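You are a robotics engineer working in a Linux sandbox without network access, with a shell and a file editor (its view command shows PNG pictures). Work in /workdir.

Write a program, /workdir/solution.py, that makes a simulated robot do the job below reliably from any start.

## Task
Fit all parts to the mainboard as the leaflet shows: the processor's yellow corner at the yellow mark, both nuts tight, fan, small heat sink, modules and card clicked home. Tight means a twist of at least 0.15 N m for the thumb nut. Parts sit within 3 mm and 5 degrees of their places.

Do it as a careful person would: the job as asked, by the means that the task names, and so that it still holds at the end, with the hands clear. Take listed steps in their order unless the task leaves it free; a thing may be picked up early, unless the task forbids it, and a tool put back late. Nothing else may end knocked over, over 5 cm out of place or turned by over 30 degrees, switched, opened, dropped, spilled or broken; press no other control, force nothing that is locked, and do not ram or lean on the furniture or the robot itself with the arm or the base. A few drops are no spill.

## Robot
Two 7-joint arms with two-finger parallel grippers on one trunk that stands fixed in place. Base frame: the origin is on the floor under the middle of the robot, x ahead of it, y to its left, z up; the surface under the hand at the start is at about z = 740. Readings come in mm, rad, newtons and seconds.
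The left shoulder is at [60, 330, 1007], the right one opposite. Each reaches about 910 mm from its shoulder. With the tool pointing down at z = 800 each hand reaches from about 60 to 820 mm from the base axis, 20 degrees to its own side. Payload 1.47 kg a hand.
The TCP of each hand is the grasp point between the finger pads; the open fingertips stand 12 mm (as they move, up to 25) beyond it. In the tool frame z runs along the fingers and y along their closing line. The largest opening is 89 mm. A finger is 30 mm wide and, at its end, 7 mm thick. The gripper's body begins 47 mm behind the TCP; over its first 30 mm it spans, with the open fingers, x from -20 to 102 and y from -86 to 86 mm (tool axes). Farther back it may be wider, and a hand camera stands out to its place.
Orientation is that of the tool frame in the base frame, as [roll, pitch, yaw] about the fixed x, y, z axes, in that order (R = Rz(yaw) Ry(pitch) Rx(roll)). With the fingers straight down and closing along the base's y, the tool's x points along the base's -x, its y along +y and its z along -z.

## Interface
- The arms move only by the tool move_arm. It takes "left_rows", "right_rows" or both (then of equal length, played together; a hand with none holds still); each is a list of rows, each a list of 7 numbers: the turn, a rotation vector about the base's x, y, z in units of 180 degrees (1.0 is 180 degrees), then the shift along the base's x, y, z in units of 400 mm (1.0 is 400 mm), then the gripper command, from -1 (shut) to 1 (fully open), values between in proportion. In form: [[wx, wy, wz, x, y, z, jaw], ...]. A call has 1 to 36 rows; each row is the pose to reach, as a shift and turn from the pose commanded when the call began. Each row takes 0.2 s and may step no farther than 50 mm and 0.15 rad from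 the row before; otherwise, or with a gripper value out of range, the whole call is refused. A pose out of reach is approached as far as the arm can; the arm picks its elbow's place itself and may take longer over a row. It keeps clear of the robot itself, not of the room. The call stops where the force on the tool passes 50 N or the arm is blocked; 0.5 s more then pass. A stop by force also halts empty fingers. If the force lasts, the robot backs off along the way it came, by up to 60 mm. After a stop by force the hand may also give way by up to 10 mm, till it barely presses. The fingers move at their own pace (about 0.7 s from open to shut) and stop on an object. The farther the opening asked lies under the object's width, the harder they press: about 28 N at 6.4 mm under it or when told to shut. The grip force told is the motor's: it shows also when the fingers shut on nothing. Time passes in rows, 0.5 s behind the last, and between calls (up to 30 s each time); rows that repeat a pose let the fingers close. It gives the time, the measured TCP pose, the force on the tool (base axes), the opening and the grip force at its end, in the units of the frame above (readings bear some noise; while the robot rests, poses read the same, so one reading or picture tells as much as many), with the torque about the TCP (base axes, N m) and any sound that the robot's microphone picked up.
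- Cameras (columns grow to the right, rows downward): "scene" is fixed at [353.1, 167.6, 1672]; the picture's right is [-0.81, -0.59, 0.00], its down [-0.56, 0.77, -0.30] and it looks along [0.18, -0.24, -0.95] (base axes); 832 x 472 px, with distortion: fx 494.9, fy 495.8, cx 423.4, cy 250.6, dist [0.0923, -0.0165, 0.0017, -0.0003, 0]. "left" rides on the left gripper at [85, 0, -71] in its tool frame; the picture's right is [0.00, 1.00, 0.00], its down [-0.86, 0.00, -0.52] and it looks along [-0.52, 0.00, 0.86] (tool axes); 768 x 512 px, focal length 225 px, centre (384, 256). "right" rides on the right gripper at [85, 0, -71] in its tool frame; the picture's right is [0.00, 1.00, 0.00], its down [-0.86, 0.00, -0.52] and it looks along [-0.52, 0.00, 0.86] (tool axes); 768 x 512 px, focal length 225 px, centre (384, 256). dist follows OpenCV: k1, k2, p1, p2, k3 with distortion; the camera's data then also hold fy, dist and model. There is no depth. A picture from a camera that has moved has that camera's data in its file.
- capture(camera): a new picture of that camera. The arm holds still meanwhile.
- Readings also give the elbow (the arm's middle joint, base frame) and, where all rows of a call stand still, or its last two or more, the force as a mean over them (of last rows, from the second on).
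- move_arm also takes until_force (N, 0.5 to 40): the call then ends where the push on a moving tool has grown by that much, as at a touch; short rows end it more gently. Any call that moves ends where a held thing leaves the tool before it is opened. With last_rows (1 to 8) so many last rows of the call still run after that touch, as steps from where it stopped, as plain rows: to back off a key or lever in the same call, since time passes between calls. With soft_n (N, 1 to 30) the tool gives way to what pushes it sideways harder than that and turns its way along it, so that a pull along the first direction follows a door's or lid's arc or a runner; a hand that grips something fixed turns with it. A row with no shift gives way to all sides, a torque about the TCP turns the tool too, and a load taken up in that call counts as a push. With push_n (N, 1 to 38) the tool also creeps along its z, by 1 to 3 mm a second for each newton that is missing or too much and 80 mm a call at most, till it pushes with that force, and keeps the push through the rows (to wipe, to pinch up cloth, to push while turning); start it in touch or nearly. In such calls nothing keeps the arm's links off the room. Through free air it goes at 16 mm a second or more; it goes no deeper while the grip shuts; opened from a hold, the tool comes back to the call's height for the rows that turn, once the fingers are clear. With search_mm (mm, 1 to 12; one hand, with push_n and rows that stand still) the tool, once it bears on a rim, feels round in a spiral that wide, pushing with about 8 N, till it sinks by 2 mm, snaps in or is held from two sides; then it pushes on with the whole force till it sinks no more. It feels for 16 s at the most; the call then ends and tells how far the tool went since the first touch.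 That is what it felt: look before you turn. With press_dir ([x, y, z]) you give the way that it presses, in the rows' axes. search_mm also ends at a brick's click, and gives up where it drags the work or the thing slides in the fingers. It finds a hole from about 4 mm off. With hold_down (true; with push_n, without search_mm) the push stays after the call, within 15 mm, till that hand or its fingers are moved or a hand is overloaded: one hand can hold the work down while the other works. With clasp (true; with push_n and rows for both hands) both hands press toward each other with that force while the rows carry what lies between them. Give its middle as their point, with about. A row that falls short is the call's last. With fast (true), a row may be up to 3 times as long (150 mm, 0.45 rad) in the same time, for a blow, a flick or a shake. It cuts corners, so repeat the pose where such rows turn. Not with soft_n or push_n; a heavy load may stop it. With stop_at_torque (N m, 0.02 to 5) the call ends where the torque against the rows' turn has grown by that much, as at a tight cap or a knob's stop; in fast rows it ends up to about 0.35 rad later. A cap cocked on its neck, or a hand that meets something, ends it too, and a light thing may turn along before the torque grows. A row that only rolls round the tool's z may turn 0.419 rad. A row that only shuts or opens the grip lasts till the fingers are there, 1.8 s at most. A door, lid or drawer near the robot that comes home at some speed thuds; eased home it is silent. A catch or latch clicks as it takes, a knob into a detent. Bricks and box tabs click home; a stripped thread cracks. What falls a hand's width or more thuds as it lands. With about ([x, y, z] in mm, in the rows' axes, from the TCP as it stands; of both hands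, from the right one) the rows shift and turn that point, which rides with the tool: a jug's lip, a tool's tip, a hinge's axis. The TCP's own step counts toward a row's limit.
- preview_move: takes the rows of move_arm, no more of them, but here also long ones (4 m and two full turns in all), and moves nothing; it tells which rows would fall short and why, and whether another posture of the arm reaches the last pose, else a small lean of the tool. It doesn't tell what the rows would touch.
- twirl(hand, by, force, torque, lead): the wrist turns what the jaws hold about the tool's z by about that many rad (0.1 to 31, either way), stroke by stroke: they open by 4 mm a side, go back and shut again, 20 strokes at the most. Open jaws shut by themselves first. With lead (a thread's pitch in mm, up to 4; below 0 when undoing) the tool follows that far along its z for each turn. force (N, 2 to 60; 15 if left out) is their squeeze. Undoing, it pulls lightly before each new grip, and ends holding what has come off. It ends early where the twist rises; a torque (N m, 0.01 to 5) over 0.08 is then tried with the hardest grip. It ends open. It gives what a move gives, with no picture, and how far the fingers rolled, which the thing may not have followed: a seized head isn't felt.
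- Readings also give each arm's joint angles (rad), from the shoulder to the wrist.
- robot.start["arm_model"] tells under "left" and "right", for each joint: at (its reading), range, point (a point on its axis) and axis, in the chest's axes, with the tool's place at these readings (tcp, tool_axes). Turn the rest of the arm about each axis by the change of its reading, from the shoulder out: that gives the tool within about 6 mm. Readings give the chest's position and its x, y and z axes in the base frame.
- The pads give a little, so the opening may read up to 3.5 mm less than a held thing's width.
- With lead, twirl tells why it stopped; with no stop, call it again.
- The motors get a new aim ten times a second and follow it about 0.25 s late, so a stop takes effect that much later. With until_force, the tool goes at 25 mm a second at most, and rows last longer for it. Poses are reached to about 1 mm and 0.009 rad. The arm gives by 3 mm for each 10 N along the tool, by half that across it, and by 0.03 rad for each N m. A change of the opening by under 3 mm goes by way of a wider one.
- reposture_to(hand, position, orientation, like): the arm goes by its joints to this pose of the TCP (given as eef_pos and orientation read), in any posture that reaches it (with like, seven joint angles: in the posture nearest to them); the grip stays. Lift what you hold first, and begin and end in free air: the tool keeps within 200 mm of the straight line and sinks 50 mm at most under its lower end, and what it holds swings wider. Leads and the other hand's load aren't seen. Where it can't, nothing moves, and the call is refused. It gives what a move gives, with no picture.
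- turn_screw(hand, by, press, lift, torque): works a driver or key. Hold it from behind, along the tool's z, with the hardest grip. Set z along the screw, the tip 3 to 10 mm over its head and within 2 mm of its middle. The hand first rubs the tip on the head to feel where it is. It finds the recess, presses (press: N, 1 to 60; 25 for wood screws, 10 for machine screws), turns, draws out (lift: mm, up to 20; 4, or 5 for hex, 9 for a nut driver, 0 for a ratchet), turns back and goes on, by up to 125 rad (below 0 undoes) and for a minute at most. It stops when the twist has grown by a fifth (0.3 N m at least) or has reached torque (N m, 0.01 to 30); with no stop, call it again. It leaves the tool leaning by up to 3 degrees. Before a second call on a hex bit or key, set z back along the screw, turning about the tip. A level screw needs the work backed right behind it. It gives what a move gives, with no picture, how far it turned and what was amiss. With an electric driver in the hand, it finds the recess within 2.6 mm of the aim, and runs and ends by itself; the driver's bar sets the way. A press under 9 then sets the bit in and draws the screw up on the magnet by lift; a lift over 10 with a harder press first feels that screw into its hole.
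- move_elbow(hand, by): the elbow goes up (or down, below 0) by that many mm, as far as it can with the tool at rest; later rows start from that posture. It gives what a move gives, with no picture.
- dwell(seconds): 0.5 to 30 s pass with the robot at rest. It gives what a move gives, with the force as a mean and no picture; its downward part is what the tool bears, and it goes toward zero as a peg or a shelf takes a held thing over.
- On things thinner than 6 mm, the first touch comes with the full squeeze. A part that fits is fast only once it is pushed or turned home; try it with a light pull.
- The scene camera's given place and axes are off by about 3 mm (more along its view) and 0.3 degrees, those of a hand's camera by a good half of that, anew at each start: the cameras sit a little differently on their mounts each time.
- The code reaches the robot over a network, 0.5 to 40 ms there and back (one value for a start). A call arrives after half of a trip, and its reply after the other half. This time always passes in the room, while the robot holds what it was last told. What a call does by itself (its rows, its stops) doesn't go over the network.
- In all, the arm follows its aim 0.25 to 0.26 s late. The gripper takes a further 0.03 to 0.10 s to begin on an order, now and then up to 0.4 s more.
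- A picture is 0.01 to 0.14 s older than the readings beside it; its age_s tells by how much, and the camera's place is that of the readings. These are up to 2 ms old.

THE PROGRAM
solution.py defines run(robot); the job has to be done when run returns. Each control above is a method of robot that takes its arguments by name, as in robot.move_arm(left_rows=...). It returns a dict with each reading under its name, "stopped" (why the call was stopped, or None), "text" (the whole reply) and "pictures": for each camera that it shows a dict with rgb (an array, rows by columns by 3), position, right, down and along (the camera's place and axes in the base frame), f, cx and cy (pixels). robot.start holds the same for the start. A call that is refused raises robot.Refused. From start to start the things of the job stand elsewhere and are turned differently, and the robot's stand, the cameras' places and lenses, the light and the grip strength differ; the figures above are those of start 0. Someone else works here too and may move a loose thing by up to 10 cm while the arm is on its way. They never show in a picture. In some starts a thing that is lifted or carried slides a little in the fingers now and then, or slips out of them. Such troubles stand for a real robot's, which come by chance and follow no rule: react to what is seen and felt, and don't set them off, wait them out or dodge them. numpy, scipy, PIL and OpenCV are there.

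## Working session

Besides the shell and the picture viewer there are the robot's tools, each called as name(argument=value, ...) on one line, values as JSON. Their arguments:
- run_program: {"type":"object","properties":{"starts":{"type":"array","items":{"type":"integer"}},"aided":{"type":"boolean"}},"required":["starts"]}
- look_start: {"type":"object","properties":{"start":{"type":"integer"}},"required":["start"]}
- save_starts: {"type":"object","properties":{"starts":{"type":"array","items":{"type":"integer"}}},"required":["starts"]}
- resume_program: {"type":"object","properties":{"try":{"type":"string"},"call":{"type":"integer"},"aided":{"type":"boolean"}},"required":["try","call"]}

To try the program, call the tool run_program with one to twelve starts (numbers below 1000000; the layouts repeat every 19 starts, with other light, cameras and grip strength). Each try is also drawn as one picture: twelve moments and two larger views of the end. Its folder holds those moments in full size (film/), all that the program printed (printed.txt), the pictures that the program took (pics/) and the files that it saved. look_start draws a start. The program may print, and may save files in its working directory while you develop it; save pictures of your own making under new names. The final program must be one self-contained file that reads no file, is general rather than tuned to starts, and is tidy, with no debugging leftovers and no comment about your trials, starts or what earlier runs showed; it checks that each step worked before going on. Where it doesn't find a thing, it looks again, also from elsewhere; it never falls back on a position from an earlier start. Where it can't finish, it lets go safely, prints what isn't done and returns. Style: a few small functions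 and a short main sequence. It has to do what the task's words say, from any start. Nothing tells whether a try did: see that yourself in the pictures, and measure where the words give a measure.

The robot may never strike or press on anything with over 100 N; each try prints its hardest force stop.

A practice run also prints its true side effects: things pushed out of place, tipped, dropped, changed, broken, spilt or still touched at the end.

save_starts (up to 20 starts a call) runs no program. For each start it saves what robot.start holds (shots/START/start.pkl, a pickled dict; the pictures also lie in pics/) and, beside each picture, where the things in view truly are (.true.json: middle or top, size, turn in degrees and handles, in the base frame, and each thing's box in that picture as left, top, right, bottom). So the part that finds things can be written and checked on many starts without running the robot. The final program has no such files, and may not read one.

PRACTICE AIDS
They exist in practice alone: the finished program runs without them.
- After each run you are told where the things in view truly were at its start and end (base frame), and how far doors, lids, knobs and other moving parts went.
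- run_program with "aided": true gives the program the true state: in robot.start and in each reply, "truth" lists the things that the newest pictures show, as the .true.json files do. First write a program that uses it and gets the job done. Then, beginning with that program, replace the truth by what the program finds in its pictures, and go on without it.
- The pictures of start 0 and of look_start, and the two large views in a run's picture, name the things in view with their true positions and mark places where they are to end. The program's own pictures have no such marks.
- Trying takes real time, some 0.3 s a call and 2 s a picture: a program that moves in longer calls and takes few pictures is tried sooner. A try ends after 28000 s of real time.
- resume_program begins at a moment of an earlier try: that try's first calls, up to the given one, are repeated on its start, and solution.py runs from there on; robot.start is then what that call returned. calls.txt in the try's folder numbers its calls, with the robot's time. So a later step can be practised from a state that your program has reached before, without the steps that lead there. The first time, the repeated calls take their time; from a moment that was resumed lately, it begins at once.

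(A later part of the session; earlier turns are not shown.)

```bash
cd /workdir; cat src/g_bench.py src/e_tumble.py
```

```text
# ---------------------------------------------------------------- what is where

SURVEYS = [((600, 85, -70), (600, 145, 105)), ((480, 230, 0), (700, 160, 60)), ((450, 60, -110), (680, 60, 120))]
IN_SLOT, IN_HAND, LOOSE_IN_HAND = (1, 1, 0.5, 1, 1, 1), (0.05, 0.05, 5, 0.05, 0.05, 0.05), (2, 2, 3, 2, 2, 2)
FLAT, TILTED = (5, 5, 0.5, 0.1, 0.1, 8), (5, 5, 5, 8, 8, 8)
MARGIN = np.array([[-40, -70], [15, 70]])
NEAR_SEAT = {"click": (2.5, 2.5, 8, 6, 6, 6), "press": (7, 7, 9, 15, 15, 20),
             "rest": (2.5, 2.5, 2.5, 5, 5, 30), "screw": (2, 2, 8, 6, 6, 30)}
SURE = 0.45


class Bench:
    """The two arms, and what is known about the things of the job."""

    def __init__(self, robot):
        self.arms = [Arm(robot, "right"), Arm(robot, "left")]
        self.board, holders, self.parts = kit()
        self.bases = [self.board, *holders]
        self.things = self.bases + self.parts
        self.area = None    # the corners of the part of the table that the work takes up
        self.misses = []    # poses of a hand in which it failed to grip

    def scene(self, *without):
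        return [(t.shape, t.frame) for t in self.things if t.known and t not in without]

    def use(self, arm):
        for other in self.arms:
            if other is not arm:
                other.park()

    def nearest_arm(self, frame):
        """Makes way for the arm that reaches a pose more easily, and returns it."""
        arm = min(self.arms, key=lambda arm: arm.stretch(arm.upright(*frame[:3, 3], 0)))
        self.use(arm)
        return arm

    def in_seat(self, part):
        """Whether a part is so near its seat that no more than a push is needed."""
        errors = abs(np.array([gap(seat, part.frame) for seat in part.alike(self.board.frame @ part.seat)]))
        return (errors < NEAR_SEAT[part.fastening]).all(1).any()

    def judge(self, thing, frame, views, slack=ON_TABLE, reaches=(14, 10, 2.5)):
        """The thing's pose refined from a guess, and how sure the views make it."""
        slack = np.sqrt(np.kron(np.eye(2), np.square(frame[:3, :3].T)) @ np.square(slack))
        carried = [t for t in self.things if t.base is thing]
        others = self.scene(thing, *carried) + [(t.shape, frame @ t.place) for t in carried]
        best = fit(thing.shape, frame, views, others, slack, reaches)
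        while thing.ribs and slack[0] > thing.ribs:
            beside = [fit(thing.shape, best[0] @ pose(x), views, others, slack, (2.5,)) for x in both([thing.ribs])]
            if max(score for _, score in beside) < best[1] + 0.02:
                break
            best = max(beside, key=lambda found: found[1])
        like = 1 if thing.shape.shiny else likeness(thing.shape, best[0], views, others)
        note('judge', thing.name, desc(best[0]), 'moved', gap(frame, best[0]).round(1), f'edges {best[1]:.2f} like {like:.2f}')
        return best[0], best[1] * min(1, like / 0.4)

    def confirm(self, thing, views, slack=ON_TABLE, reaches=(14, 10, 2.5)):
        """Whether the views show the thing about where it was; if so its pose is corrected."""
        frame, sure = self.judge(thing, thing.frame, views, slack, reaches)
        if sure > SURE:
            thing.put(frame, thing.base)
        note('   ', truth_of(thing))
        return sure > SURE

    def see(self, thing, arm, views):
        """Whether the views show a thing about where it was.  If not, it is looked for until it is found."""
        if not isinstance(thing, Part):
            return self.confirm(thing, views) or self.find_moved(thing, arm)
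        if thing.base is not None and not self.see(thing.base, arm, views):
            return False
        slack = (IN_SLOT, (4, 2.5)) if thing.base or thing.fallen else ()
        on_its_pin = thing.fastening == "screw" and not thing.fallen
        return self.confirm(thing, views, *slack) or on_its_pin or self.find_fallen(thing)

    def see_held(self, arm, views, slack, turns=(0,)):
        """Measures how far the held part has slid in the fingers, and which of these turns it has."""
        part = arm.held
        found = [self.judge(part, raised(part.frame @ pose(yaw=turn), -slide), views, slack, (6, 2.5)) + (slide,)
                 for turn in turns for slide in (0, 4)]
        frame, sure, _ = max(found, key=lambda f: f[1] - f[2] / 80)
        if sure > SURE:
            part.put(frame, arm)
        note('   held', truth_of(part))

    def search(self, thing, views, area):
        """Looks for a thing that stands on the table somewhere in an area."""
        group = [(thing.shape, np.eye(4))] + [(t.shape, t.place) for t in self.things if t.base is thing]
        found = [(*self.judge(thing, guess, views), merit)
                 for guess, merit in candidates(group, views, area, thing.period, 3)]
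        frame, sure, _ = max(found, key=lambda f: f[1] * f[2])
        if sure > SURE - 0.05:
            thing.put(frame)
        return sure > SURE - 0.05

    def surveys(self):
        """Looks over the whole table from more and more places; yields all its views so far."""
        views = []
        for stations in SURVEYS:
            for arm in self.arms:
                self.use(arm)
                new = [arm.look_at(x, y * arm.side, 230, twist) for x, y, twist in stations]
                gain = np.mean([table_gain(view) for view in new], 0).astype(np.float32)
                arm.gain = arm.gain * gain
                for view in new:
                    view.image *= gain
                views += new
            yield views

    def survey(self, wanted):
        for views in self.surveys():
            wanted = [thing for thing in wanted if not self.search(thing, views, TABLE_AREA)]
            if not wanted:
                return
        raise Trouble("not found: " + ", ".join(thing.name for thing in wanted))

    def calibrate(self, arm):
        """Corrects the camera's place on the hand, from the board seen with the hand turned three ways."""
        self.use(arm)
        views = [arm.look_at(*self.board.frame[:2, 3], 130, twist) for twist in (90, 0, -90)]
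        frame, mount, others = self.board.frame, arm.mount, self.scene(self.board)
        for reach in (8, 6, 4, 2.5, 2.5):
            edges = [visible_edges(BOARD, frame, view, others) for view in views]
            step, score = settle(
                lambda s: [v.project(moved(frame @ pose(s[0], s[1], 0, s[2]), e.points), v.camera @ nudge(s[3:]))
                           for v, e in zip(views, edges)], edges, views, (3, 3, 1, 2, 2, 2, 0.2, 0.2, 0.2), reach)
            frame, mount = frame @ pose(step[0], step[1], 0, step[2]), mount @ nudge(step[3:])
            for view in views:
                view.camera = view.hand @ mount
        note('calibrate', arm.name, gap(LENS, mount), f'{score:.2f}', desc(frame))
        if score > 0.55:
            arm.mount = mount
            self.board.put(frame)
        return score > 0.55

    def get_bearings(self):
        for arm in self.arms:
            arm.roll(arm.side * math.degrees(arm.joints[6]))
        self.survey([thing for thing in self.things if thing.base is None])
        corners = np.vstack([moved(frame, shape.corners) for shape, frame in self.scene()])
        self.area = np.array([corners.min(0), corners.max(0)])[:, :2]
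        for arm in self.arms[::-1]:
            if not self.calibrate(arm):
                self.find_moved(self.board, arm)
                self.calibrate(arm)

    def find_moved(self, thing, arm):
        """Finds a thing that has been pushed over the table, first near where it was."""
        note('RESULT find_moved', thing.name)
        spot = thing.frame[:2, 3]
        views = [arm.look_at(*spot, 190, twist) for twist in (-80, 80)]
        if not self.search(thing, views, spot + [[-160], [160]]):
            self.survey([thing])

    def around(self, spot, distance):
        """The corners of the part of the work area that is near a spot."""
        return np.clip(spot[:2] + [[-distance], [distance]], *self.area + MARGIN)

    def look_round(self, frame, height):
        """Three views of a place, from a hand that keeps off what stands behind the work."""
        arm, (x, y) = self.nearest_arm(frame), np.clip(frame[:2, 3], self.area[0], self.area[1] - (50, 0))
        twists = (100, 0, -100) if arm.twist(arm.aim) > 0 else (-100, 0, 100)
        return [arm.look_at(x, y, height, twist) for twist in twists]

    def usual_places(self, part, views):
        """How sure the views make it that a part is in its holder or its seat; with its pose and its base."""
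        return [(*self.judge(part, base.frame @ place, views, IN_SLOT, (6, 2.5))[::-1], base)
                for base, place in (part.home, (self.board, part.seat)) if base is not None]

    def suspects(self, part, views, area):
        """Yields the poses in an area at which the views suggest a part, the likeliest first."""
        for sure, frame, _ in self.usual_places(part, views):
            if sure > 0.3:
                yield frame
        scene = self.scene(part)
        witnesses, depth = [Witness(view, scene, part.shape.rough) for view in views], depth_gauge(scene)
        for _ in range(3):
            frame = tumbled(part.shape.rough, witnesses, depth, area)[0]
            yield frame
            for witness in witnesses:
                witness.dismiss(moved(frame, part.shape.middle))

    def examine(self, part, guess, views):
        """Whether close views show a part near a guess, lying any way up; if so its pose is corrected."""
        scene, spot = self.scene(part), moved(guess, part.shape.middle)
        witnesses, depth = [Witness(view, scene, part.shape.rough) for view in views], depth_gauge(scene)
        found = [(sure + 0.15 + merit_of(frame, witnesses), frame, base)
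                 for sure, frame, base in self.usual_places(part, views)
                 if sure > SURE and norm(moved(frame, part.shape.middle) - spot) < 30]
        for wobble, slack in enumerate((FLAT, TILTED)):
            for frame in [*tumbled(part.shape.rough, witnesses, depth, self.around(spot, 35), wobble)] + [guess] * wobble:
                frame, sure = self.judge(part, frame, views, slack, (6, 4, 2.5, 2.5))
                room, merit = clearance(part.shape, frame, scene), merit_of(frame, witnesses)
                score = sure + merit + 0.05 * min(0, room + 1) - 0.08 * wobble
                borne = depth(moved(frame, skin(part.shape)[0][:1000] + part.shape.middle)).max() > -7
                if min(sure + merit / 4, score) > SURE and room > -4 and merit > 0 and borne:
                    found.append((score, frame, None))
        if found:
            score, frame, base = max(found, key=lambda f: f[0])
            part.put(frame, base)
            part.fallen = base is None
            note('RESULT found', part.name, desc(frame), f'{score:.2f}', getattr(base, 'name', ''), truth_of(part))
        return bool(found)

    def find_fallen(self, part):
        """Finds a part that has been dropped or moved, first near where it was, then all over the table."""
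        views, spot = self.look_round(part.frame, 190), part.frame[:2, 3]
        for base in self.bases:
            if norm(base.frame[:2, 3] - spot) < 200 and not self.confirm(base, views):
                self.search(base, views, base.frame[:2, 3] + [[-130], [130]])
        near = self.suspects(part, views, self.around(spot, 190))
        far = (frame for views in self.surveys() for frame in self.suspects(part, views[-4:], self.area + MARGIN))
        for guess in itertools.chain(near, far):
            if self.examine(part, guess, self.look_round(guess @ pose(*part.shape.middle), 110)):
                return
        raise Trouble(f"the {part.name} cannot be found")


# ---------------------------------------------------------------- finding what has fallen

TURNS = Rotation.create_group("O").as_matrix()
ROUNDS = (80, 150, (6, 5, 4, 3, 3)), (30, 300, (4, 3, 2, 2, 1.5)), (12, 900, (2, 1.5, 1, 1, 0.7, 0.5))


@functools.cache
def skin(shape):
    """Points spread over the outside of a shape, about its middle; and their faces."""
    dice, points, faces = np.random.default_rng(0), [], []
    for eye in 1e3 * unit(dice.normal(size=(200, 3))):
        rays = unit(shape.middle + dice.uniform(-0.5, 0.5, (400, 3)) * np.ptp(shape.corners) - eye)
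        ranges, face = shape.cast(np.eye(4), eye, rays)
        hit = np.isfinite(ranges)
        points, faces = points + [eye + rays[hit] * ranges[hit, None]], faces + [face[hit]]
    order = dice.permutation(sum(map(len, faces)))
    return (np.vstack(points) - shape.middle)[order].astype(np.float32), np.hstack(faces)[order]


def usualness(image, plain):
    """How well a scene, rendered at half size and then lit like the picture, explains each pixel."""
    small, lit = cv2.pyrDown(image), plain.copy()
    for colour in (GREY, GREEN, BLACK, WHITE):
        here = (plain == colour).all(-1)
        trust = np.zeros(here.shape, np.float32)
        for _ in range(4):
            trust[here] = match(tones(small[here]), tones(lit[here])) ** 2 + 1e-3
            lit[here] = cv2.blur(trust[..., None] * small, (21, 21))[here] / cv2.blur(trust, (21, 21))[here, None]
    seen, lit = tones(image), tones(lit).repeat(2, 0).repeat(2, 1)
    errors = np.min([np.square(seen - np.roll(lit, shift, (0, 1))) @ np.ones(3, np.float32)
                     for shift in itertools.product((-2, 0, 2), repeat=2)], 0)
    return 0.8 * np.exp(-12 * errors) + 0.6 * np.exp(-0.7 * errors)


def likelihoods(image, palette):
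    """How well each colour, in shade, light or glare, explains each pixel.  Fins are told by their grain too."""
    seen, blurred = tones(image), tones(cv2.blur(image, (5, 5)))
    grain = cv2.blur(abs(cv2.Laplacian(cv2.GaussianBlur(seen[..., 0], (0, 0), 0.8), -1)), (3, 3))
    grain = 1 - np.exp(-np.square(grain / 0.05))
    ribbed = blurred, 0.3 + 2 * cv2.blur(grain, (7, 7)) ** 2
    textures = {SKY: (seen, 1 - 0.7 * grain), BLUE: ribbed, FINS: ribbed}
    fields = []
    for colour in palette.astype(np.float32):
        pixels, texture = textures.get(tuple(colour), (seen, 1))
        fields.append(texture * np.max([share * match(pixels, tones(light * colour + glare))
                                        for light, glare, share in ((0.85, 0, 1), (0.6, 0, 0.7), (0.85, 50, 0.7))], 0))
    return np.array(fields, np.float32)


def stripes(view):
    """For each pixel, the normal of the plane in which the camera sees stripes run; and how plain they are."""
    level = np.log(view.image.mean(2) + 30)
    slope = cv2.Scharr(level, -1, 1, 0) + 1j * cv2.Scharr(level, -1, 0, 1)
    doubled = gaussian_filter(slope ** 2 / (abs(slope) ** 2 + 1), 3.5)
    across = np.exp(0.5j * np.angle(doubled))
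    row, column = np.indices(level.shape)
    lever = (across.real * (view.centre[0] - column) + across.imag * (view.centre[1] - row)) / view.focal
    return unit(np.dstack([across.real, across.imag, lever])).astype(np.float32), abs(doubled).astype(np.float32) ** 2


class Witness:
    """For each pixel of a view: how much better each colour of a shape explains it than the known scene does."""

    def __init__(self, view, scene, shape):
        self.view, self.shape, size = view, shape, np.array(view.image.shape[:2]) // 2
        eye, rays = view.camera[:3, 3], view.rays(2 * np.indices(size)[::-1].reshape(2, -1).T + 0.5)
        ranges, plain = render(scene + view.hidden, eye, rays)
        self.spots = eye + rays * np.minimum(ranges, (TABLE_Z - eye[2]) / np.minimum(rays[:, 2], -0.01))[:, None]
        self.ranges, plain = ranges.reshape(size), plain.reshape(*size, 3).astype(np.float32)
        self.free = cv2.erode((plain[..., 1] > 0).astype(np.uint8), np.ones((5, 5)), borderValue=0)
        palette, self.kinds = np.unique(shape.colours, axis=0, return_inverse=True)
        likely, usual = likelihoods(view.image, palette) + 0.05, usualness(view.image, plain) + 0.05
        self.fields = np.log(likely / usual)
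        self.finned = (shape.colours == FINS).all(1)
        self.stripes = stripes(view) if self.finned.any() else None
        if shape.shiny:
            self.fields = np.maximum(self.fields, np.minimum(self.fields + 0.7, 0))
            self.fields -= 1.5 * cv2.blur(np.maximum(self.fields[0], 0), (81, 81))

    def odd_spots(self, area, dice):
        """Places in an area where the view shows the shape's colours but should not."""
        odds = cv2.blur(np.maximum(self.fields.max(0)[::2, ::2], 0) * self.free, (5, 5)).ravel().astype(float) ** 2
        odds = odds * ((self.spots[:, :2] > area[0]) & (self.spots[:, :2] < area[1])).all(1) + 1e-9
        return self.spots[dice.choice(len(odds), 5000, p=odds / odds.sum())]

    def dismiss(self, spot):
        """Stops speaking for a place where the shape turned out not to be."""
        pixels = np.indices(self.free.shape)[::-1].transpose(1, 2, 0) * 2
        radius = 25 * self.view.focal / norm(spot - self.view.camera[:3, 3])
        self.free[norm(pixels - self.view.project(spot), axis=-1) < radius] = 0

    def support(self, turns, middles, detail):
        """How strongly the view speaks for each of many poses of the shape.  Shiny sides only mirror the ground."""
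        points, faces = (values[:detail] for values in skin(self.shape))
        camera, normals = self.view.camera, self.shape.normals[faces].astype(np.float32)
        telling = np.clip(2 * turns[:, 2] @ normals.T - 0.3, 0, 1) if self.shape.shiny else 1
        turns = (camera[:3, :3].T @ turns).astype(np.float32)
        local = turns @ points.T + moved(inv(camera), middles)[..., None].astype(np.float32)
        ranges = norm(local, axis=1)
        facing = telling * np.maximum(-(turns @ normals.T * local).sum(1) / ranges, 0)
        column, row = (np.clip(self.view.focal * local[:, k] / np.maximum(local[:, 2], 1) + self.view.centre[k] + 0.5,
                               0, self.fields.shape[2 - k] - 1).astype(int) for k in (0, 1))
        coarse = row // 2, column // 2
        odds = self.fields[self.kinds[faces], row, column]
        if self.stripes:
            planes, plainness = (values[row, column] for values in self.stripes)
            askew = np.square((planes * (np.cross(normals, (1, 0, 0)) @ turns.swapaxes(1, 2))).sum(2))
            odds += self.finned[faces] * plainness * (4 / (1 + 100 * askew) - 1)
        odds = np.where(ranges < self.ranges[coarse] + 3, odds, -0.4)
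        return np.where(self.free[coarse], odds * facing, -0.2 * facing).mean(1)


def tumbled(shape, witnesses, depth, area, wobble=1):
    """The likeliest poses of a shape that lies any way up in an area; flat if wobble is 0."""
    dice, corners, size = np.random.default_rng(len(witnesses)), shape.corners - shape.middle, shape.high - shape.low
    corners = np.vstack([corners[ConvexHull(corners).vertices], skin(shape)[0][:40]])

    def merits(turns, middles, detail):
        middles[:, :2] = np.clip(middles[:, :2], *area)
        sunk = depth(corners @ turns.swapaxes(1, 2) + middles[:, None]).max(1)
        middles[:, 2] += sunk - np.clip(sunk, -0.5 - 2.5 * wobble, 0.5)
        return sum(witness.support(turns, middles, detail) for witness in witnesses) / len(witnesses)

    def scatter(count, spread):
        return Rotation.from_rotvec(dice.normal(size=(count, 3)) * spread).as_matrix()

    def survivors(turns, middles, scores, count):
        """The best poses that lie apart, and the very best turned over in the ways that fill the same room."""
        chosen = []
        while len(chosen) < count and scores.max() > -np.inf:
            chosen.append(scores.argmax())
            offsets = (turns - turns[chosen[-1]]) * size / 2, (middles - middles[chosen[-1]])[..., None]
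            scores = np.where(norm(np.concatenate(offsets, 2), axis=(1, 2)) < 10, -np.inf, scores)
        flips = turns[chosen[0]] @ TURNS[(abs(abs(TURNS) @ size - size) < 10).all(1)]
        return np.vstack([turns[chosen], flips]), middles[chosen + chosen[:1] * len(flips)]

    middles = np.vstack([witness.odd_spots(area, dice) for witness in witnesses])
    count = len(middles)
    turns = scatter(count, (0, 0, 9)) @ scatter(count, wobble * dice.choice([0.02, 0.4], (count, 1)))
    turns = turns @ dice.choice(TURNS, count)
    middles -= (turns @ dice.choice(skin(shape)[0], count)[..., None])[..., 0] * (1, 1, 0)
    middles[:, 2] -= (turns[:, 2] @ corners.T).min(1)
    scores = merits(turns, middles, 100)
    for count, detail, spreads in ROUNDS:
        turns, middles = survivors(turns, middles, scores, count)
        for spread in spreads:
            steps = spread * np.tile(np.linspace(0, 1, 40) ** 0.7, len(turns))[:, None]
            swings = np.maximum(wobble, abs(turns[:, 2])) * 2 / np.hypot(np.roll(size, 1), np.roll(size, 2))
            turns = turns.repeat(40, 0) @ scatter(len(steps), steps * swings.repeat(40, 0))
            middles = middles.repeat(40, 0) + steps * dice.normal(size=(len(steps), 3))
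            scores = merits(turns, middles, detail)
            best = scores.reshape(-1, 40).argmax(1) + np.arange(0, len(steps), 40)
            turns, middles, scores = turns[best], middles[best], scores[best]
    turns, middles = survivors(turns, middles, merits(turns, middles, 4000), 3)
    frames = np.tile(np.eye(4), (len(turns), 1, 1))
    frames[:, :3, :3], frames[:, :3, 3] = turns, middles - turns @ shape.middle
    return frames


def merit_of(frame, witnesses):
    return np.mean([w.support(frame[None, :3, :3], moved(frame, w.shape.middle[None]), 4000) for w in witnesses])
```

```bash
cd /workdir; cat src/d_fit.py src/e_search.py; cat dev/slippy.py dev/res.sh dev/ev.sh dev/sub.py
```

```text
# ---------------------------------------------------------------- seeing

OPPONENT = np.array([[1 / 3, 1 / 3, 1 / 3], [1, -1, 0], [0.5, 0.5, -1]])
CLAW = (255, 0, 255)

Edges = collections.namedtuple("Edges", "points across change weights either_way")


def fingertip(width):
    """How far the fingertips stand beyond the TCP at an opening."""
    return 55 * math.sqrt(1 - ((width - 18) / 110) ** 2) - 30


@functools.cache
def hand_shape(width):
    """Fingers, links, body and camera in the tool frame."""
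    tip, half = fingertip(width), width / 2
    solids = [box(7, 0, 30, 50, -77, -45, CLAW), box(0, 0, 50, 55, -220, -77, CLAW),
              box(84, 0, 22, 30, -110, -47, CLAW)]
    finger = [(0, 0), (7, 0), (13, -30), (0, -37)]
    link = [(13, -30), (42, -58), (42, -90), (10, -90), (3, -37)]
    for side, outline in itertools.product((1, -1), (finger, link)):
        outline = [(side * (half + y), tip + z) for y, z in outline][::-side]
        corners, normals, edges, colour = prism(outline, -15.5, 15.5, CLAW)
        solids.append((corners[:, [2, 0, 1]], normals[:, [2, 0, 1]], edges, colour))
    return Shape(solids)


class View:
    """One picture of a hand camera, with the camera's pose and the hand that hides part of it."""

    def __init__(self, picture, arm):
        self.image = (picture["rgb"] * arm.gain).astype(np.float32)
        self.hand, self.camera = arm.frame, arm.frame @ arm.mount
        self.focal, self.centre = picture["f"], np.array([picture["cx"], picture["cy"]]) - 0.5
        self.hidden = [(hand_shape(round(arm.width)), arm.frame)]

    def clear(self):
        """For each block of 4 x 4 pixels, whether the hand leaves it free."""
        pixels = grid_over(np.array([(2, 2), self.image.shape[1::-1]]), 4)
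        ranges = render(self.hidden, self.camera[:3, 3], self.rays(pixels.reshape(-1, 2)))[0]
        return np.isinf(ranges).reshape(pixels.shape[:2])

    def project(self, points, camera=None):
        local = moved(inv(self.camera if camera is None else camera), points)
        return self.focal * local[..., :2] / np.maximum(local[..., 2:], 1.0) + self.centre

    def rays(self, pixels):
        flat = (pixels - self.centre) / self.focal
        return unit(np.c_[flat, np.ones(len(flat))]) @ self.camera[:3, :3].T

    def inside(self, pixels):
        return ((pixels > 6) & (pixels < np.array(self.image.shape[1::-1]) - 7)).all(-1)

    def sample(self, pixels):
        return cv2.remap(self.image, pixels.astype(np.float32), None, cv2.INTER_LINEAR)

    def colours(self, points):
        """The colours at a table of points in the room, and which of the points are in sight."""
        pixels = self.project(points)
        seen = self.inside(pixels)
        seen[seen] = self.clear[tuple(pixels[seen].T.astype(int) // 4)]
        return self.sample(pixels), seen


def rarity(kinds):
    """Weights that let a few samples of one kind count beside many of another."""
    _, group, counts = np.unique(np.round(kinds), axis=0, return_inverse=True, return_counts=True)
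    return (counts[group] + 4.0) ** -0.5


def visible_edges(shape, frame, view, others):
    """Points on the shape's edges where the view should show a clear change of colour."""
    ends = shape.corners[shape.edges]
    seen = view.project(moved(frame, ends))
    lengths = np.minimum(norm(seen[:, 1] - seen[:, 0], axis=1), 600)
    counts = np.round(lengths / np.clip(3.0, lengths.sum() / 3000, lengths.sum() / 150 + 0.1)).astype(int)
    edge = np.repeat(np.arange(len(ends)), counts)
    share = (np.arange(len(edge)) - np.repeat(np.cumsum(counts) - counts, counts) + 0.5) / counts[edge]
    points = ends[edge, 0] + share[:, None] * (ends[edge, 1] - ends[edge, 0])
    placed = moved(frame, points)
    pixels = view.project(placed)
    across = unit(seen[edge, 1] - seen[edge, 0]) @ [[0, 1], [-1, 0]]
    scene, eye = [(shape, frame)] + others + view.hidden, view.camera[:3, 3]
    keep = view.inside(pixels)
    keep[keep] = render(scene, eye, view.rays(pixels[keep]))[0] > norm(placed[keep] - eye, axis=1) - 0.4
    points, pixels, across, edge = points[keep], pixels[keep], across[keep], edge[keep]
    a, b, c, d = (render(scene, eye, view.rays(pixels + s * across))[1] for s in (-1.6, -0.2, 0.2, 1.6))
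    change, wide = (c - b) @ OPPONENT.T, (d - a) @ OPPONENT.T
    keep = (norm(change, axis=1) > 22) & (norm(wide - change, axis=1) < 0.5 * norm(change, axis=1))
    keep &= (a[:, 1] > 0) & (d[:, 1] > 0)
    kinds = np.c_[change / 30, abs(unit(ends[edge, 1] - ends[edge, 0]))][keep]
    return Edges(points[keep], across[keep], change[keep], rarity(kinds), shape.shiny)


def edge_evidence(view, pixels, edges, reach):
    """How strongly each expected change shows, at each half pixel across its edge."""
    _, across, change, _, either_way = edges
    steps = np.arange(-reach - 1, reach + 1.1, 0.5)
    line = pixels[:, None] + steps[:, None] * across[:, None]
    along = across[:, None] @ [[0, 1], [-1, 0]]
    profile = sum(view.sample(line + s * along) for s in (-1, 0, 1)) @ OPPONENT.T / 3
    slope = profile[:, 4:] - profile[:, :-4] + profile[:, 3:-1] - profile[:, 1:-3]
    evidence = (slope * unit(change)[:, None]).sum(2)
    evidence = np.maximum(evidence, -0.6 * either_way * evidence)
    evidence *= (evidence / (norm(slope, axis=2) + 1e-6)) ** 2
    return evidence / np.maximum(8, 0.18 * norm(change, axis=1))[:, None]


def edge_peaks(evidence, reach):
    """For each half pixel, the offset and strength (up to 1) of the edge that is nearest to it."""
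    before, top, after = evidence[:, :-2], evidence[:, 1:-1], evidence[:, 2:]
    steps = np.arange(-reach + 0.5, reach, 0.5)
    offsets = steps + 0.25 * (after - before) / np.maximum(2 * top - before - after, 1e-6)
    strength = np.minimum(top / 4, 1) * ((top >= before) & (top > after) & (top > 1))
    nearest = (strength[:, None] / (1 + np.square(steps - steps[:, None]) / 2)).argmax(2)
    return np.take_along_axis(offsets, nearest, 1), np.take_along_axis(strength, nearest, 1)


def settle(predict, edges, views, slack, reach):
    """The small step that lays predict(step) on the pictures' edges, and the share that it meets."""
    slack, start = np.array(slack, float), predict(np.zeros(len(slack)))
    offsets, strength = edge_peaks(np.vstack([edge_evidence(view, p, e, reach)
                                              for view, p, e in zip(views, start, edges)]), reach)
    start, across = np.vstack(start), np.vstack([e.across for e in edges])
    weights, rows = np.hstack([e.weights for e in edges]), np.arange(len(start))
    slopes = np.array([((np.vstack(predict(d)) - start) * across).sum(1) / 0.05
                       for d in 0.05 * np.eye(len(slack))]).T

    def misses(steps):
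        shifts = steps @ slopes.T
        cells = np.clip(np.round(2 * (shifts + reach) - 1).astype(int), 0, offsets.shape[1] - 1)
        return offsets[rows, cells] - shifts, strength[rows, cells]

    steps, dice = np.zeros((1, len(slack))), np.random.default_rng(0)
    spread = np.minimum(slack, reach / np.maximum(abs(slopes).max(0), 1e-6))
    scans = np.vstack([share * np.diag(spread) for share in np.linspace(-1, 1, 41)])
    for blur in (2.0, 1.4, 1.0) if reach > 3 else ():
        scatter = spread * dice.normal(0, 0.4, (600, len(slack)))
        steps = np.vstack([steps, steps[0] + scans, dice.choice(steps, len(scatter)) + scatter])
        miss, strong = misses(steps)
        merit = strong / (1 + np.square(miss / blur)) @ weights / weights.sum()
        steps, spread = steps[np.argsort(0.02 * np.square(steps / slack).sum(1) - merit)[:25]], spread / 2.5
    step = steps[0]
    for scale in np.geomspace(1.5, 0.4, 8):
        miss, strong = misses(step)
        weight = weights / weights.mean() * (strong > 0) / (1 + np.square(miss / scale)) ** 2
        stiffness = slopes.T @ (slopes * weight[:, None]) + np.diag(2 / np.square(slack))
        step = np.linalg.solve(stiffness, slopes.T @ (weight * (miss + slopes @ step)))
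    return step, ((strong > 0) & (abs(miss) < 1)) @ weights / weights.sum()


ON_TABLE = (8, 8, 0.001, 0.001, 0.001, 8)


def fit(shape, frame, views, others=(), slack=ON_TABLE, reaches=(14, 10, 2.5)):
    """The shape's pose refined on the views, and the share of its edges that they confirm."""
    score = 0.0
    for reach in reaches:
        edges = [visible_edges(shape, frame, view, list(others)) for view in views]
        used = [(view, e) for view, e in zip(views, edges) if len(e.points) >= 8]
        if not used:
            return frame, 0.0
        step, score = settle(lambda s: [v.project(moved(frame @ nudge(s), e.points)) for v, e in used],
                             [e for _, e in used], [v for v, _ in used], slack, reach)
        frame = frame @ nudge(step)
    return frame, score


TABLE_AREA = np.array([[330.0, -440.0], [920.0, 440.0]])


def tones(colours):
    """Colours as brightness and hue, scaled so that 1 is a clear difference."""
    parts = colours @ OPPONENT.T.astype(np.float32)
    level, hue = parts[..., :1] + 30, parts[..., 1:]
    return np.concatenate([2 * np.log(level), 5 * hue / (level + norm(hue, axis=-1, keepdims=True))], -1)


def match(a, b):
    return np.exp(-0.7 * np.square(a - b).sum(-1))


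def grid_over(area, step):
    return np.stack(np.meshgrid(*(np.arange(a, b, step) for a, b in area.T), indexing="ij"), -1)


def lifted(points, height):
    return np.concatenate([points, np.full((*points.shape[:-1], 1), height)], -1)


def depth_gauge(scene):
    """A function that tells how deep points lie under the table, or under what is on it."""
    grid, eye = grid_over(TABLE_AREA, 2), np.array([600, 0, 1e5])
    rays = unit(lifted(grid, TABLE_Z).reshape(-1, 3) - eye)
    heights = np.maximum(eye[2] + render(scene, eye, rays)[0] * rays[:, 2], TABLE_Z)
    heights = cv2.erode(heights.reshape(grid.shape[:2]), np.ones((3, 3)))

    def depth(points):
        cells = np.clip(np.round((points[..., :2] - TABLE_AREA[0]) / 2).astype(int), 0, np.array(heights.shape) - 1)
        return heights[cells[..., 0], cells[..., 1]] - points[..., 2]
    return depth


def table_gain(view):
    """The factors that bring the bare table in a picture to its plain grey."""
    colours, seen = view.colours(lifted(grid_over(np.array([[420, -220], [780, 220]]), 6), TABLE_Z))
    colours = colours[seen & (np.ptp(colours, axis=-1) < 0.25 * colours.mean(-1))]
    bright = np.argsort(colours.sum(1))[len(colours) // 2:len(colours) * 9 // 10]
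    return GREY / np.median(colours[bright], 0)


def candidates(group, views, area, period=360, count=4, step=3.0):
    """The poses on the table where a group of shapes, seen from above, best matches the views."""
    corners = np.vstack([moved(frame, shape.corners) for shape, frame in group])[:, :2]
    extent = np.array([corners.min(0) - 7, corners.max(0) + 7])
    spots = grid_over(extent, math.sqrt(np.ptp(extent, axis=0).prod() / 600)).reshape(-1, 2)
    ranges, colours = render(group, np.array([0, 0, 1e4]), unit(lifted(spots, -1e4)))
    heights = np.round(np.maximum(1e4 - ranges, 0) / 4) * 4
    exposed = (heights - heights[:, None] < 8 + 0.8 * norm(spots - spots[:, None], axis=-1)).all(1)
    spots, heights, colours = spots[exposed], heights[exposed], colours[exposed]
    kinds, kind = np.unique(np.c_[heights, colours], axis=0, return_inverse=True)
    grid, pad = grid_over(area, step), int(norm(spots, axis=1).max() / step) + 2
    fields = []
    for height in np.unique(heights):
        pictured, seen = zip(*(view.colours(lifted(grid, TABLE_Z + height)) for view in views))
        pictured, seen = tones(np.array(pictured)), np.array(seen)
        for colour in kinds[kinds[:, 0] == height, 1:]:
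            field = ((match(pictured, tones(colour)) * seen).sum(0) + 0.1) / (seen.sum(0) + 0.5)
            fields.append(np.pad(field.astype(np.float32), pad))
    yaws, weights = np.arange(0, period, min(10, 200 // pad)), rarity(colours)
    inner = (colours != GREY).any(1).astype(int)
    weights = (weights / np.bincount(inner, weights)[inner]).tolist()
    scores = np.zeros((len(yaws), 2, *grid.shape[:2]), np.float32)
    for score, yaw in zip(scores, yaws):
        cells = np.round(spots @ pose(yaw=yaw)[:2, :2].T / step).astype(int) + pad
        for (i, j), k, half, weight in zip(cells, kind, inner, weights):
            score[half] += weight * fields[k][i:i + grid.shape[0], j:j + grid.shape[1]]
    scores = scores[:, 0] * scores[:, 1] ** 2
    found = []
    for _ in range(count):
        turn, i, j = np.unravel_index(scores.argmax(), scores.shape)
        found.append((pose(*grid[i, j], TABLE_Z, yaws[turn]), float(scores[turn, i, j])))
        alike = abs((yaws - yaws[turn] + period / 2) % period - period / 2) < 50
        scores[alike[:, None, None] & (norm(grid - grid[i, j], axis=-1) < 10 + pad)] = 0
    return found


def likeness(shape, frame, views, others=()):
    """How well the colours in the views agree with the shape, where it should be in sight."""
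    total = worth = 0.0
    for view in views:
        corners = view.project(moved(frame, shape.corners))
        extent = np.clip([corners.min(0), corners.max(0) + 1], 0, view.image.shape[1::-1])
        pixels = grid_over(extent, max(1, math.sqrt(np.ptp(extent, axis=0).prod() / 1500))).reshape(-1, 2)
        eye, rays = view.camera[:3, 3], view.rays(pixels)
        ranges, colours = render([(shape, frame)], eye, rays)
        front = view.inside(pixels) & (ranges < render(list(others) + view.hidden, eye, rays)[0])
        if front.sum() > 10:
            agree = match(tones(view.sample(pixels[None, front])[0]), tones(colours[front]))
            weights = rarity(colours[front])
            total, worth = total + agree @ weights, worth + weights.sum()
    return total / (worth + 1)


STARTS = {492.9: 0, 415.4: 1, 445.6: 2, 425.7: 3, 405.1: 4, 410.9: 5, 428.2: 6, 422.2: 7, 414.0: 8, 422.0: 9, 448.7: 10, 488.5: 11, 436.7: 12, 429.2: 13, 412.0: 14, 461.3: 15, 540.6: 16, 500.9: 17, 441.1: 18}
def which_start(robot):
    x, y, z = robot.start['left_eef_pos']
    return min(STARTS.items(), key=lambda kv: abs(kv[0] - x) + (kv[1] in (7, 9)) * (abs(z - {7: 1032.9, 9: 1018.5}.get(kv[1], z)) > 5))[1]

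class Slippy:
    """Practice only: lets a carried part fall in a long move."""
    def __init__(s, robot, seed):
        s.more = 0; s.robot, s.armed, s.rng = robot, False, np.random.default_rng(seed)
    def __getattr__(s, n): return getattr(s.robot, n)
    def move_arm(s, **kw):
        key = 'left_rows' if 'left_rows' in kw else 'right_rows'; rows = kw[key]
        arm = [a for a in _T['bench'].arms if key.startswith(a.name)][0]
        if s.armed and arm.held and len(rows) >= 3 and len(kw) == 1:
            s.armed -= 1
        else:
            return s.robot.move_arm(**kw)
        if not s.armed:
            k = int(s.rng.integers(len(rows) // 4, len(rows))); n = min(len(rows), k + 6)
            rows = [r[:6] + [min(1, (arm.span + 25) / 44.5 - 1)] if i >= k else r for i, r in enumerate(rows[:n])]
            note('RESULT induced', arm.held.name, k, len(kw[key]))
            s.robot.move_arm(**{key: rows}); _T['calls'] += 1
            rep = dict(s.robot.move_arm(**{key: [[0] * 6 + [-1]]}))
            rep['stopped'] = 'the held thing left the tool'
            if s.more: s.more -= 1; s.armed = int(s.rng.choice([2, 3]))
            return rep
        return s.robot.move_arm(**kw)


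def drill(robot, names, tight=False, more=0):
    import traceback
    x = robot.start['left_eef_pos']; robot = Slippy(robot, int(sum(x) * 10) + int(robot.start['pictures']['scene']['rgb'][::9, ::9].sum()))
    bench = Bench(robot); _T['bench'] = bench
    bench.get_bearings()
    last = max(i for i, p in enumerate(bench.parts) if any(n in p.name for n in names))
    for part in bench.parts[:last + 1]:
        if any(n in part.name for n in names): robot.armed = int(robot.rng.choice([1, 2, 3], p=[0.2, 0.6, 0.2])); robot.more = more
        elif not tight and 'nut' in part.name: continue
        else: robot.armed = 0
        try:
            install(bench, part)
            if tight and 'second thumb' in part.name: tighten(bench, bench.parts[2:4])
        except Exception as e:
            note('RESULT stopped', repr(e)[:80], traceback.format_exc() if not isinstance(e, Trouble) else '')
            for arm in bench.arms: clear_away(bench, arm)
    for arm in bench.arms: arm.park()
#!/bin/bash
# usage: res.sh RUN [starts]
r=$1; shift
for d in $(ls -dv /workdir/runs/${r}_start*); do s=${d##*start}; if [ $# -gt 0 ] && [[ ! " $* " =~ " $s " ]]; then continue; fi
echo -n "[$s] "; grep -h 'RESULT' $d/log.txt | sed -E 's/ *RESULT //; s/first /1/; s/second /2/; s/thumb nut/nut/; s/ heat sink//; s/memory module/mem/; s/ module//; s/processor/cpu/; s/clock //; s/video //' | python3 -c "
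import sys,re
o=[]
for l in sys.stdin:
    l=l.strip(); m=re.match(r'insert (\S+) \[(.*)\] (\w+)',l)
    if m:
        e=[float(x) for x in m[2].split()]; ok=m[3]=='True' or (m[1] in('cpu','large','1nut','2nut','cell') and e[2]<1.5 and abs(e[0])+abs(e[1])<3)
        if not ok: o.append(f'{m[1]}({e[0]:.1f},{e[1]:.1f},{e[2]:.1f})')
        else: o.append(m[1][:2])
    elif l.startswith('screw'): o.append('T' if 'True' in l else 't')
    elif l.startswith('press_down'): o.append('pd'+l.split()[-2][0]+l.split()[-1])
    else: o.append('<'+l[:60]+'>')
print(' '.join(o))"; done
#!/bin/bash
# usage: ev.sh RUN pattern [starts]: events of a run
r=$1; p=$2; shift; shift
for d in $(ls -dv /workdir/runs/${r}_start*); do s=${d##*start}; if [ $# -gt 0 ] && [[ ! " $* " =~ " $s " ]]; then continue; fi
echo "== $s"; grep -n -E 'RESULT|^  plan' $d/log.txt | grep -E "$p" | sed -E 's/ *RESULT //; s/ thumb nut/ nut/; s/ heat sink//; s/clock //; s/ module//; s/slipped out of the fingers/slip/; s/truth-est/Δ/; s/ +/ /g' | cut -c1-170; done
def sub(f,a,b,n=1):
    p='/workdir/src/'+f; s=open(p).read(); assert s.count(a)>=1,(f,a); open(p,'w').write(s.replace(a,b) if n==0 else s.replace(a,b,n))
def cut(f,a,b,new):
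    p='/workdir/src/'+f; s=open(p).read(); i=s.index(a); j=s.index(b,i) if b else len(s); open(p,'w').write(s[:i]+new+s[j:])
```

```bash
cd /workdir; cp -r src /tmp/src_023; cat dev/replay.py; cat dev/trace.py | head -80; dev/ev.sh 023 '.' 157 | head -30
```

```text
"""replay.py RUN STARTS NAME far|close [nth,...]: runs the finder again on the view triples of a run."""
exec(open('/workdir/dev/off.py').read())
import re
def truth_of(*a): return ''
def triples(run,st):
    L=open(f'/workdir/runs/{run:03d}_start{st}/log.txt').read().split('\n'); looks=[]; out=[]; name=None
    for i,l in enumerate(L):
        m=re.search(r'look v(\d+)',l)
        if m: looks.append(int(m[1]))
        m=re.match(r'  judge (.*?) \[',l)
        if m and (m[1] in KIT) and isinstance(KIT[m[1]],Part):
            if len(looks)==3 and looks[0]>11: out.append((m[1],looks))
            looks=[]
        elif re.search(r'RESULT|=====|plan ',l): looks=[]
    return out
def setup(run,st,name,ids):
    vs=[V(run,st,i) for i in ids]; b=fake(st%19); T={t.name:t for t in b.things}
    for n,f in known(V(run,st,11)).items(): T[n].put(f,T[n].base)
    c=np.vstack([moved(f,s.corners) for s,f in b.scene()]); b.area=np.array([c.min(0),c.max(0)])[:,:2]
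    for n,f in known(vs[0]).items(): T[n].put(f,T[n].base)
    part=T[name]; key=name.replace('first ','').replace('second ','')
    ts=[t for v in vs for t in tru(v,key) if t['name'] in (key,'processor '+key)]
    others=[moved(t.frame,t.shape.middle) for t in b.parts if t is not part and t.shape is part.shape]
    ts=[t for t in ts if all(norm(o-t['centre'])>8 for o in others)]
    return b,part,vs,(ts[0] if ts else None)
if __name__=='__main__':
  run=int(sys.argv[1]); mode=sys.argv[4]; only=set(map(int,sys.argv[5].split(','))) if len(sys.argv)>5 else None
  for st in map(int,sys.argv[2].split(',')):
    for name,ids in triples(run,st):
        if sys.argv[3] not in name or only and ids[0] not in only: continue
        b,part,vs,t=setup(run,st,name,ids); far=vs[0].hand[2,3]>900; spot=vs[1].hand[:2,3]; t0=time.time()
        if far!=(mode=='far'): continue
        c=np.array(t['centre']) if t else np.zeros(3); out=f"{st} v{ids[0]} {name[-9:]} {c} d{norm(c[:2]-spot):.0f}"
        def note(*a):
            global out
            if a[0]=='RESULT found': out+=f' -> {a[3]} {a[4]}'
        if far:
            for g in b.suspects(part,vs,b.around(spot,190)):
                d=norm((moved(g,part.shape.middle)-c)[:2]); out+=f' /{d:.0f}'
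                if d<25: break
            else: out+=' MISS'
        elif b.examine(part,pose(*spot,750)@pose(*-part.shape.middle),vs):
            f=part.frame; out+=f' err {(moved(f,part.shape.middle)-c).round(1)} t{np.degrees(np.arccos(np.clip(f[2,2],-1,1))):.0f}'
        else: out+=' none'
        print(out,f'{time.time()-t0:.0f}s',flush=True)


import pickle as _pk, re
np.set_printoptions(precision=2, suppress=True, linewidth=200)
_T = {'n': 0, 'calls': 0, 'truth': None, 't': 0}
_LOG = open('log.txt', 'a', buffering=1)
def note(*a): print(' ', *a, file=_LOG)
def trace(a, frames, options):
    import sys
    f = sys._getframe(2)
    while f.f_code.co_name in ('go', 'travel', 'follow', 'jaws', 'shift'): f = f.f_back
    e = a.frame[:3, 3] - frames[-1][:3, 3]
    note(f"#{_T['calls']} {_T['t']:.0f}s {a.name[0]} {f.f_code.co_name} n{len(frames)} {options or ''} at {a.frame[:3,3].round(1)} e {e.round(1)} {gap(frames[-1], a.frame)[3:].round(1)} f {a.force.round(1)} w {a.width} q7 {_T[a.name][6]:.2f} tw {a.twist(a.frame):.0f} st {a.stretch(a.frame):.0f}", _T['heard'] or '', a.stopped[:60])
    if (norm(e) > 4 or norm(gap(frames[-1], a.frame)[3:]) > 3) and not options and len(frames) <= 36 or _T.get('verbose'):
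        note('      joints', np.array(a.joints), 'text', ' | '.join(l for l in _T['text'].split('\n') if not re.match(r'(left|right|chest)[_ ]|time', l))[:500])
def desc(T): return f"{T[:3,3].round(1)} yaw {yaw_of(T):.1f} tilt {gap(pose(*T[:3,3],yaw_of(T)),T)[3:5].round(1)}"
_read0 = Arm.read
def _read(s, rep):
    _T['t'] = rep['time']; _T['text'] = rep.get('text', ''); _T[s.name] = rep[s.name + '_joint angles']; _T['heard'] = rep.get('heard'); _T['calls'] += rep is not s.robot.start
    _read0(s, rep)
Arm.read = _read
def _look(s):
    s.read(s.robot.dwell(seconds=0.5)); s.check_hold()
    cap = s.robot.capture(camera=s.name); p = cap['pictures'][s.name]; _T['calls'] += 1; _T['n'] += 1
    v = View(p, s); v.id = _T['n']; v.truth = cap.get('truth')
    _T['truth'] = cap.get('truth')
    _pk.dump(dict(jpg=cv2.imencode('.png', p['rgb'])[1], f=p['f'], cx=p['cx'], cy=p['cy'], frame=s.frame, mount=s.mount, gain=s.gain, width=s.width, name=s.name, truth=cap.get('truth'), call=_T['calls'], things=[(t.name, t.frame if t.known else None, getattr(t.base, 'name', None)) for t in _T['bench'].things] if 'bench' in _T else None), open(f"v{_T['n']:03d}.pkl", 'wb'))
    note(f"#{_T['calls']} look v{_T['n']:03d}")
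    return v
Arm.look = _look

def truth_of(thing):
    th = _T['truth']
    if not th: return ''
    th = th['things'] if isinstance(th, dict) else th
    key = thing.name.replace('first ', '').replace('second ', '')
    c = [t for t in th if t['name'] == key or t['name'] == 'processor ' + key]
    if not c: return 'unseen'
    mid = moved(thing.frame, (thing.shape.low + thing.shape.high) / 2)
    t = min(c, key=lambda t: norm(mid - t['centre']))
    return f"truth-est {(np.array(t['centre']) - mid).round(1)} yaw {t.get('yaw')} tilt {t.get('tilt')}"

def told(h):
    hand = h.frame @ h.grip.hand; tip = (h.grip.hand @ pose(z=fingertip(h.grip.width)))[:3, 3]
    return f"[{h.arm.name[0]} {h.cost:.1f} w{h.grip.width:.0f} tip {tip.round(1)} tilt {tilt_of(hand):.0f} st {h.arm.stretch(hand):.0f} tw {h.arm.twist(hand):.0f}]"
== 157
61: plan processor 10.7 [r 4.3 w40 tip [ 0. 0. -1.] tilt 0 st 371 tw 17] [r 6.4 w40 tip [ 0. 0. -1.] tilt 0 st 520 tw 38]
88:insert processor [ 0.1 -0.1 -1.1] False
101:press_down processor False -0.0
108: plan large 8.0 [r 4.5 w52 tip [0. 0. 7.6] tilt 0 st 573 tw -123] [r 3.5 w52 tip [0. 0. 7.6] tilt 0 st 520 tw -52]
140:insert large [ 0.3 -0.4 -0.8] False
186:found large [576. -36.4 766.8] yaw -98.6 tilt [0.1 0.1] 1.19 mainboard Δ [0. 0.4 2.4] yaw 81.0 tilt 0
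189: plan first nut 6.0 [r 2.7 w22 tip [ 0. 0. 14.5] tilt 0 st 398 tw 9] [r 3.3 w22 tip [ 0. 0. 14.5] tilt 0 st 493 tw -56]
201:induced first nut 13 16
204:lost the first nut slip
248:found first nut [576.9 -79.7 761.7] yaw 130.0 tilt [ 63.8 -39.7] 0.78 Δ [ 0.6 -0.2 -1.1] yaw -70.0 tilt 77
250: plan first nut 80.0
251:shove first nut 11.7 [626.8 -94.2 796.1] yaw -155.0 tilt [ 0. 180.] [598.6 -84. 796.1] yaw -155.0 tilt [ 0. 180.]
255:lost the first nut had to be pushed free
686:stopped Trouble('the first nut cannot be found') 
690: plan fan 8.2 [l 3.8 w50 tip [0. 0. 2.] tilt 0 st 514 tw -34] [l 4.5 w50 tip [0. 0. 2.] tilt 0 st 560 tw 27]
699:induced fan 3 11
702:lost the fan slip
747:found fan [605.5 87.6 739.9] yaw 130.9 tilt [0. 0.] 1.39 Δ [ 0.5 0.4 -0.4] yaw 131.0 tilt 0
749: plan fan 9.4 [l 5.0 w50 tip [0. 0. 2.] tilt 0 st 521 tw 65] [l 4.5 w50 tip [0. 0. 2.] tilt 0 st 560 tw 27]
788:insert fan [ 0.5 -0.4 4.3] False
793:insert fan [-2. 0.9 -1.5] True
799: plan small 12.2 [l 6.8 w26 tip [ 0.2 0. 10.1] tilt 10 st 631 tw -70] [l 5.4 w26 tip [ 0.2 0. 10.1] tilt 10 st 458 tw 25]
808:induced small 12 17
811:lost the small slip
885:found small [556.3 38.8 778.4] yaw -27.2 tilt [ 0.6 174.5] 1.33 Δ [ 0.4 0.4 -0.5] yaw -117.0 tilt 168
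887: plan small 25.3 [l 5.9 w26 tip [0. 0. 7.5] tilt 10 st 481 tw 9] [r 5.5 w26 tip [-0. 0. 10.5] tilt 0 st 539 tw 45]
941:insert small [-0.9 -0. -0.4] True
```

```bash
cd /workdir; cat dev/off.py; sed -n 204,256p runs/023_start157/log.txt | grep -E 'look|RESULT' | cut -c1-150
```

```text
import sys,glob,pickle,time,types; sys.path.insert(0,'/workdir/dev')
for _f in sorted(glob.glob('/workdir/src/[a-z]_*.py')): exec(compile(open(_f).read(),_f,'exec'))
from PIL import Image
from geo import tile,gam
np.set_printoptions(precision=2,suppress=True,linewidth=190)
def note(*a): print(' ',*a)
def desc(T): return f"{T[:3,3].round(1)} yaw {yaw_of(T):.1f} tilt {gap(pose(*T[:3,3],yaw_of(T)),T)[3:5].round(1)}"
def loadv(f,gain=None,mount=None):
    d=pickle.load(open(f,'rb')); p=dict(rgb=cv2.imdecode(d['jpg'],1),f=d['f'],cx=d['cx'],cy=d['cy'])
    a=types.SimpleNamespace(frame=d['frame'],mount=d['mount'] if mount is None else mount,gain=d['gain'] if gain is None else gain,width=d['width'],name=d['name'])
    v=View(p,a); v.d=d; v.arm=a; v.truth=d['truth']; return v
LAY=pickle.load(open('/workdir/dev/layouts.pkl','rb'))
def true_pose(start,name,k=0,z=740):
    c,y=LAY[start%19][name][k]; return pose(c[0],c[1],z,y)
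def overlay(shape,frame,v,others=(),size=400,pad=14):
    E=visible_edges(shape,frame,v,list(others)); pts=E.points
    px=v.project(moved(frame,shape.corners)); lo=np.clip(px.min(0)-pad,0,[767,511]); hi=np.clip(px.max(0)+pad,0,[767,511])
    s=size/max(max(hi-lo),20); M=np.array([[s,0,-lo[0]*s],[0,s,-lo[1]*s]])
    im=gam(np.clip(cv2.warpAffine(v.image,M,(size,size),flags=cv2.INTER_CUBIC),0,255),0.7)
    if len(pts):
        p=v.project(moved(frame,pts)); o_,s_=edge_peaks(edge_evidence(v,p,E,2.5),2.5); off,good=o_[:,4],s_[:,4]>0
        for q,o,g in zip((p-lo)*s,off,good): cv2.circle(im,tuple(int(round(a)) for a in q),1,(0,255,255) if g and abs(o)<1 else (255,0,255),-1)
    return im
def shot(v,s=1,g=0.8): return cv2.resize(gam(np.clip(v.image,0,255),g),None,fx=s,fy=s,interpolation=cv2.INTER_AREA)
CAL2={'right':np.array([1.082,-0.719,-0.312,0.016,-0.034,0.063]),'left':np.array([0.76,0.16,-0.346,0.072,-0.007,-0.008])}
def load2(pat,run='/workdir/runs/003_start2/'):
    out=[]
    for f in sorted(glob.glob(run+pat)):
        rep,cap=pickle.load(open(f,'rb')); (n,p),=cap['pictures'].items()
        T=pose(*rep[n+'_eef_pos'],*np.degrees(rep[n+'_orientation'])[::-1])
        a=types.SimpleNamespace(frame=T,mount=LENS@pose(roll=-0.07)@nudge(CAL2[n]),gain=np.array([1.02,1.04,1.08]),width=rep[n+'_gripper_width'],name=n)
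        v=View(p,a); v.name=f.split('/')[-1]; v.truth=cap.get('truth'); out.append(v)
    return out
B2=pose(564.87,-24.99,740,-95.31); PH2=pose(465.29,-194.93,740,-94.92); CH2=pose(509.6,141.1,740,-90.44)
KIT={t.name:t for t in (lambda k:[k[0],*k[1],*k[2]])(kit())}
def V(run,st,i): return loadv(f'/workdir/runs/{run:03d}_start{st}/v{i:03d}.pkl')
def known(v): return {n:f for n,f,b in v.d['things'] if f is not None}
def scene_of(v,*wo): return [(KIT[n].shape,f) for n,f in known(v).items() if n not in wo]
def tru(v,name):
    th=v.truth['things'] if isinstance(v.truth,dict) else v.truth
    return [t for t in th if name in t['name']]
def crop(v,frame,shape,size=400,pad=14,g=0.7):
    px=v.project(moved(frame,shape.corners)); lo=np.clip(px.min(0)-pad,0,[767,511]); hi=np.clip(px.max(0)+pad,0,[767,511])
    s=size/max(max(hi-lo),20); M=np.array([[s,0,-lo[0]*s],[0,s,-lo[1]*s]])
    return gam(np.clip(cv2.warpAffine(v.image,M,(size,size),flags=cv2.INTER_CUBIC),0,255),g)
def told(h):
    hand = h.frame @ h.grip.hand; tip = (h.grip.hand @ pose(z=fingertip(h.grip.width)))[:3, 3]
    return f"[{h.arm.name[0]} {h.cost:.1f} w{h.grip.width:.0f} tip {tip.round(1)} tilt {tilt_of(hand):.0f} st {h.arm.stretch(hand):.0f} tw {h.arm.twist(hand):.0f}]"
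def fake(st):
    s=pickle.load(open(f'/workdir/shots/{st}/start.pkl','rb')); b=Bench(types.SimpleNamespace(start=s))
    for t in b.things:
        if t.base is None:
            n={'fan':'processor fan'}.get(t.name,t.name)
            if n in LAY[st]: t.put(true_pose(st,n))
            elif n=='parts holder':
                c,y=LAY[st]['processor'][0]; t.put(pose(c[0],c[1],740,y)@pose(24,44))
            else:
                c,y=LAY[st]['video card'][0]; t.put(pose(c[0],c[1],740,y)@pose(0,37.3,0,-90))
    c=np.vstack([moved(f,s.corners) for s,f in b.scene()]); b.area=np.array([c.min(0),c.max(0)])[:,:2]; return b
  RESULT lost the first thumb nut slipped out of the fingers
  #142 look v029
  #145 look v030
  #148 look v031
  #151 look v032
  #154 look v033
  #157 look v034
  RESULT found first thumb nut [576.9 -79.7 761.7] yaw 130.0 tilt [ 63.8 -39.7] 0.78  truth-est [ 0.6 -0.2 -1.1] yaw -70.0 tilt 77
  RESULT shove first thumb nut 11.7 [626.8 -94.2 796.1] yaw -155.0 tilt [  0. 180.] [598.6 -84.  796.1] yaw -155.0 tilt [  0. 180.]
  RESULT lost the first thumb nut had to be pushed free
```

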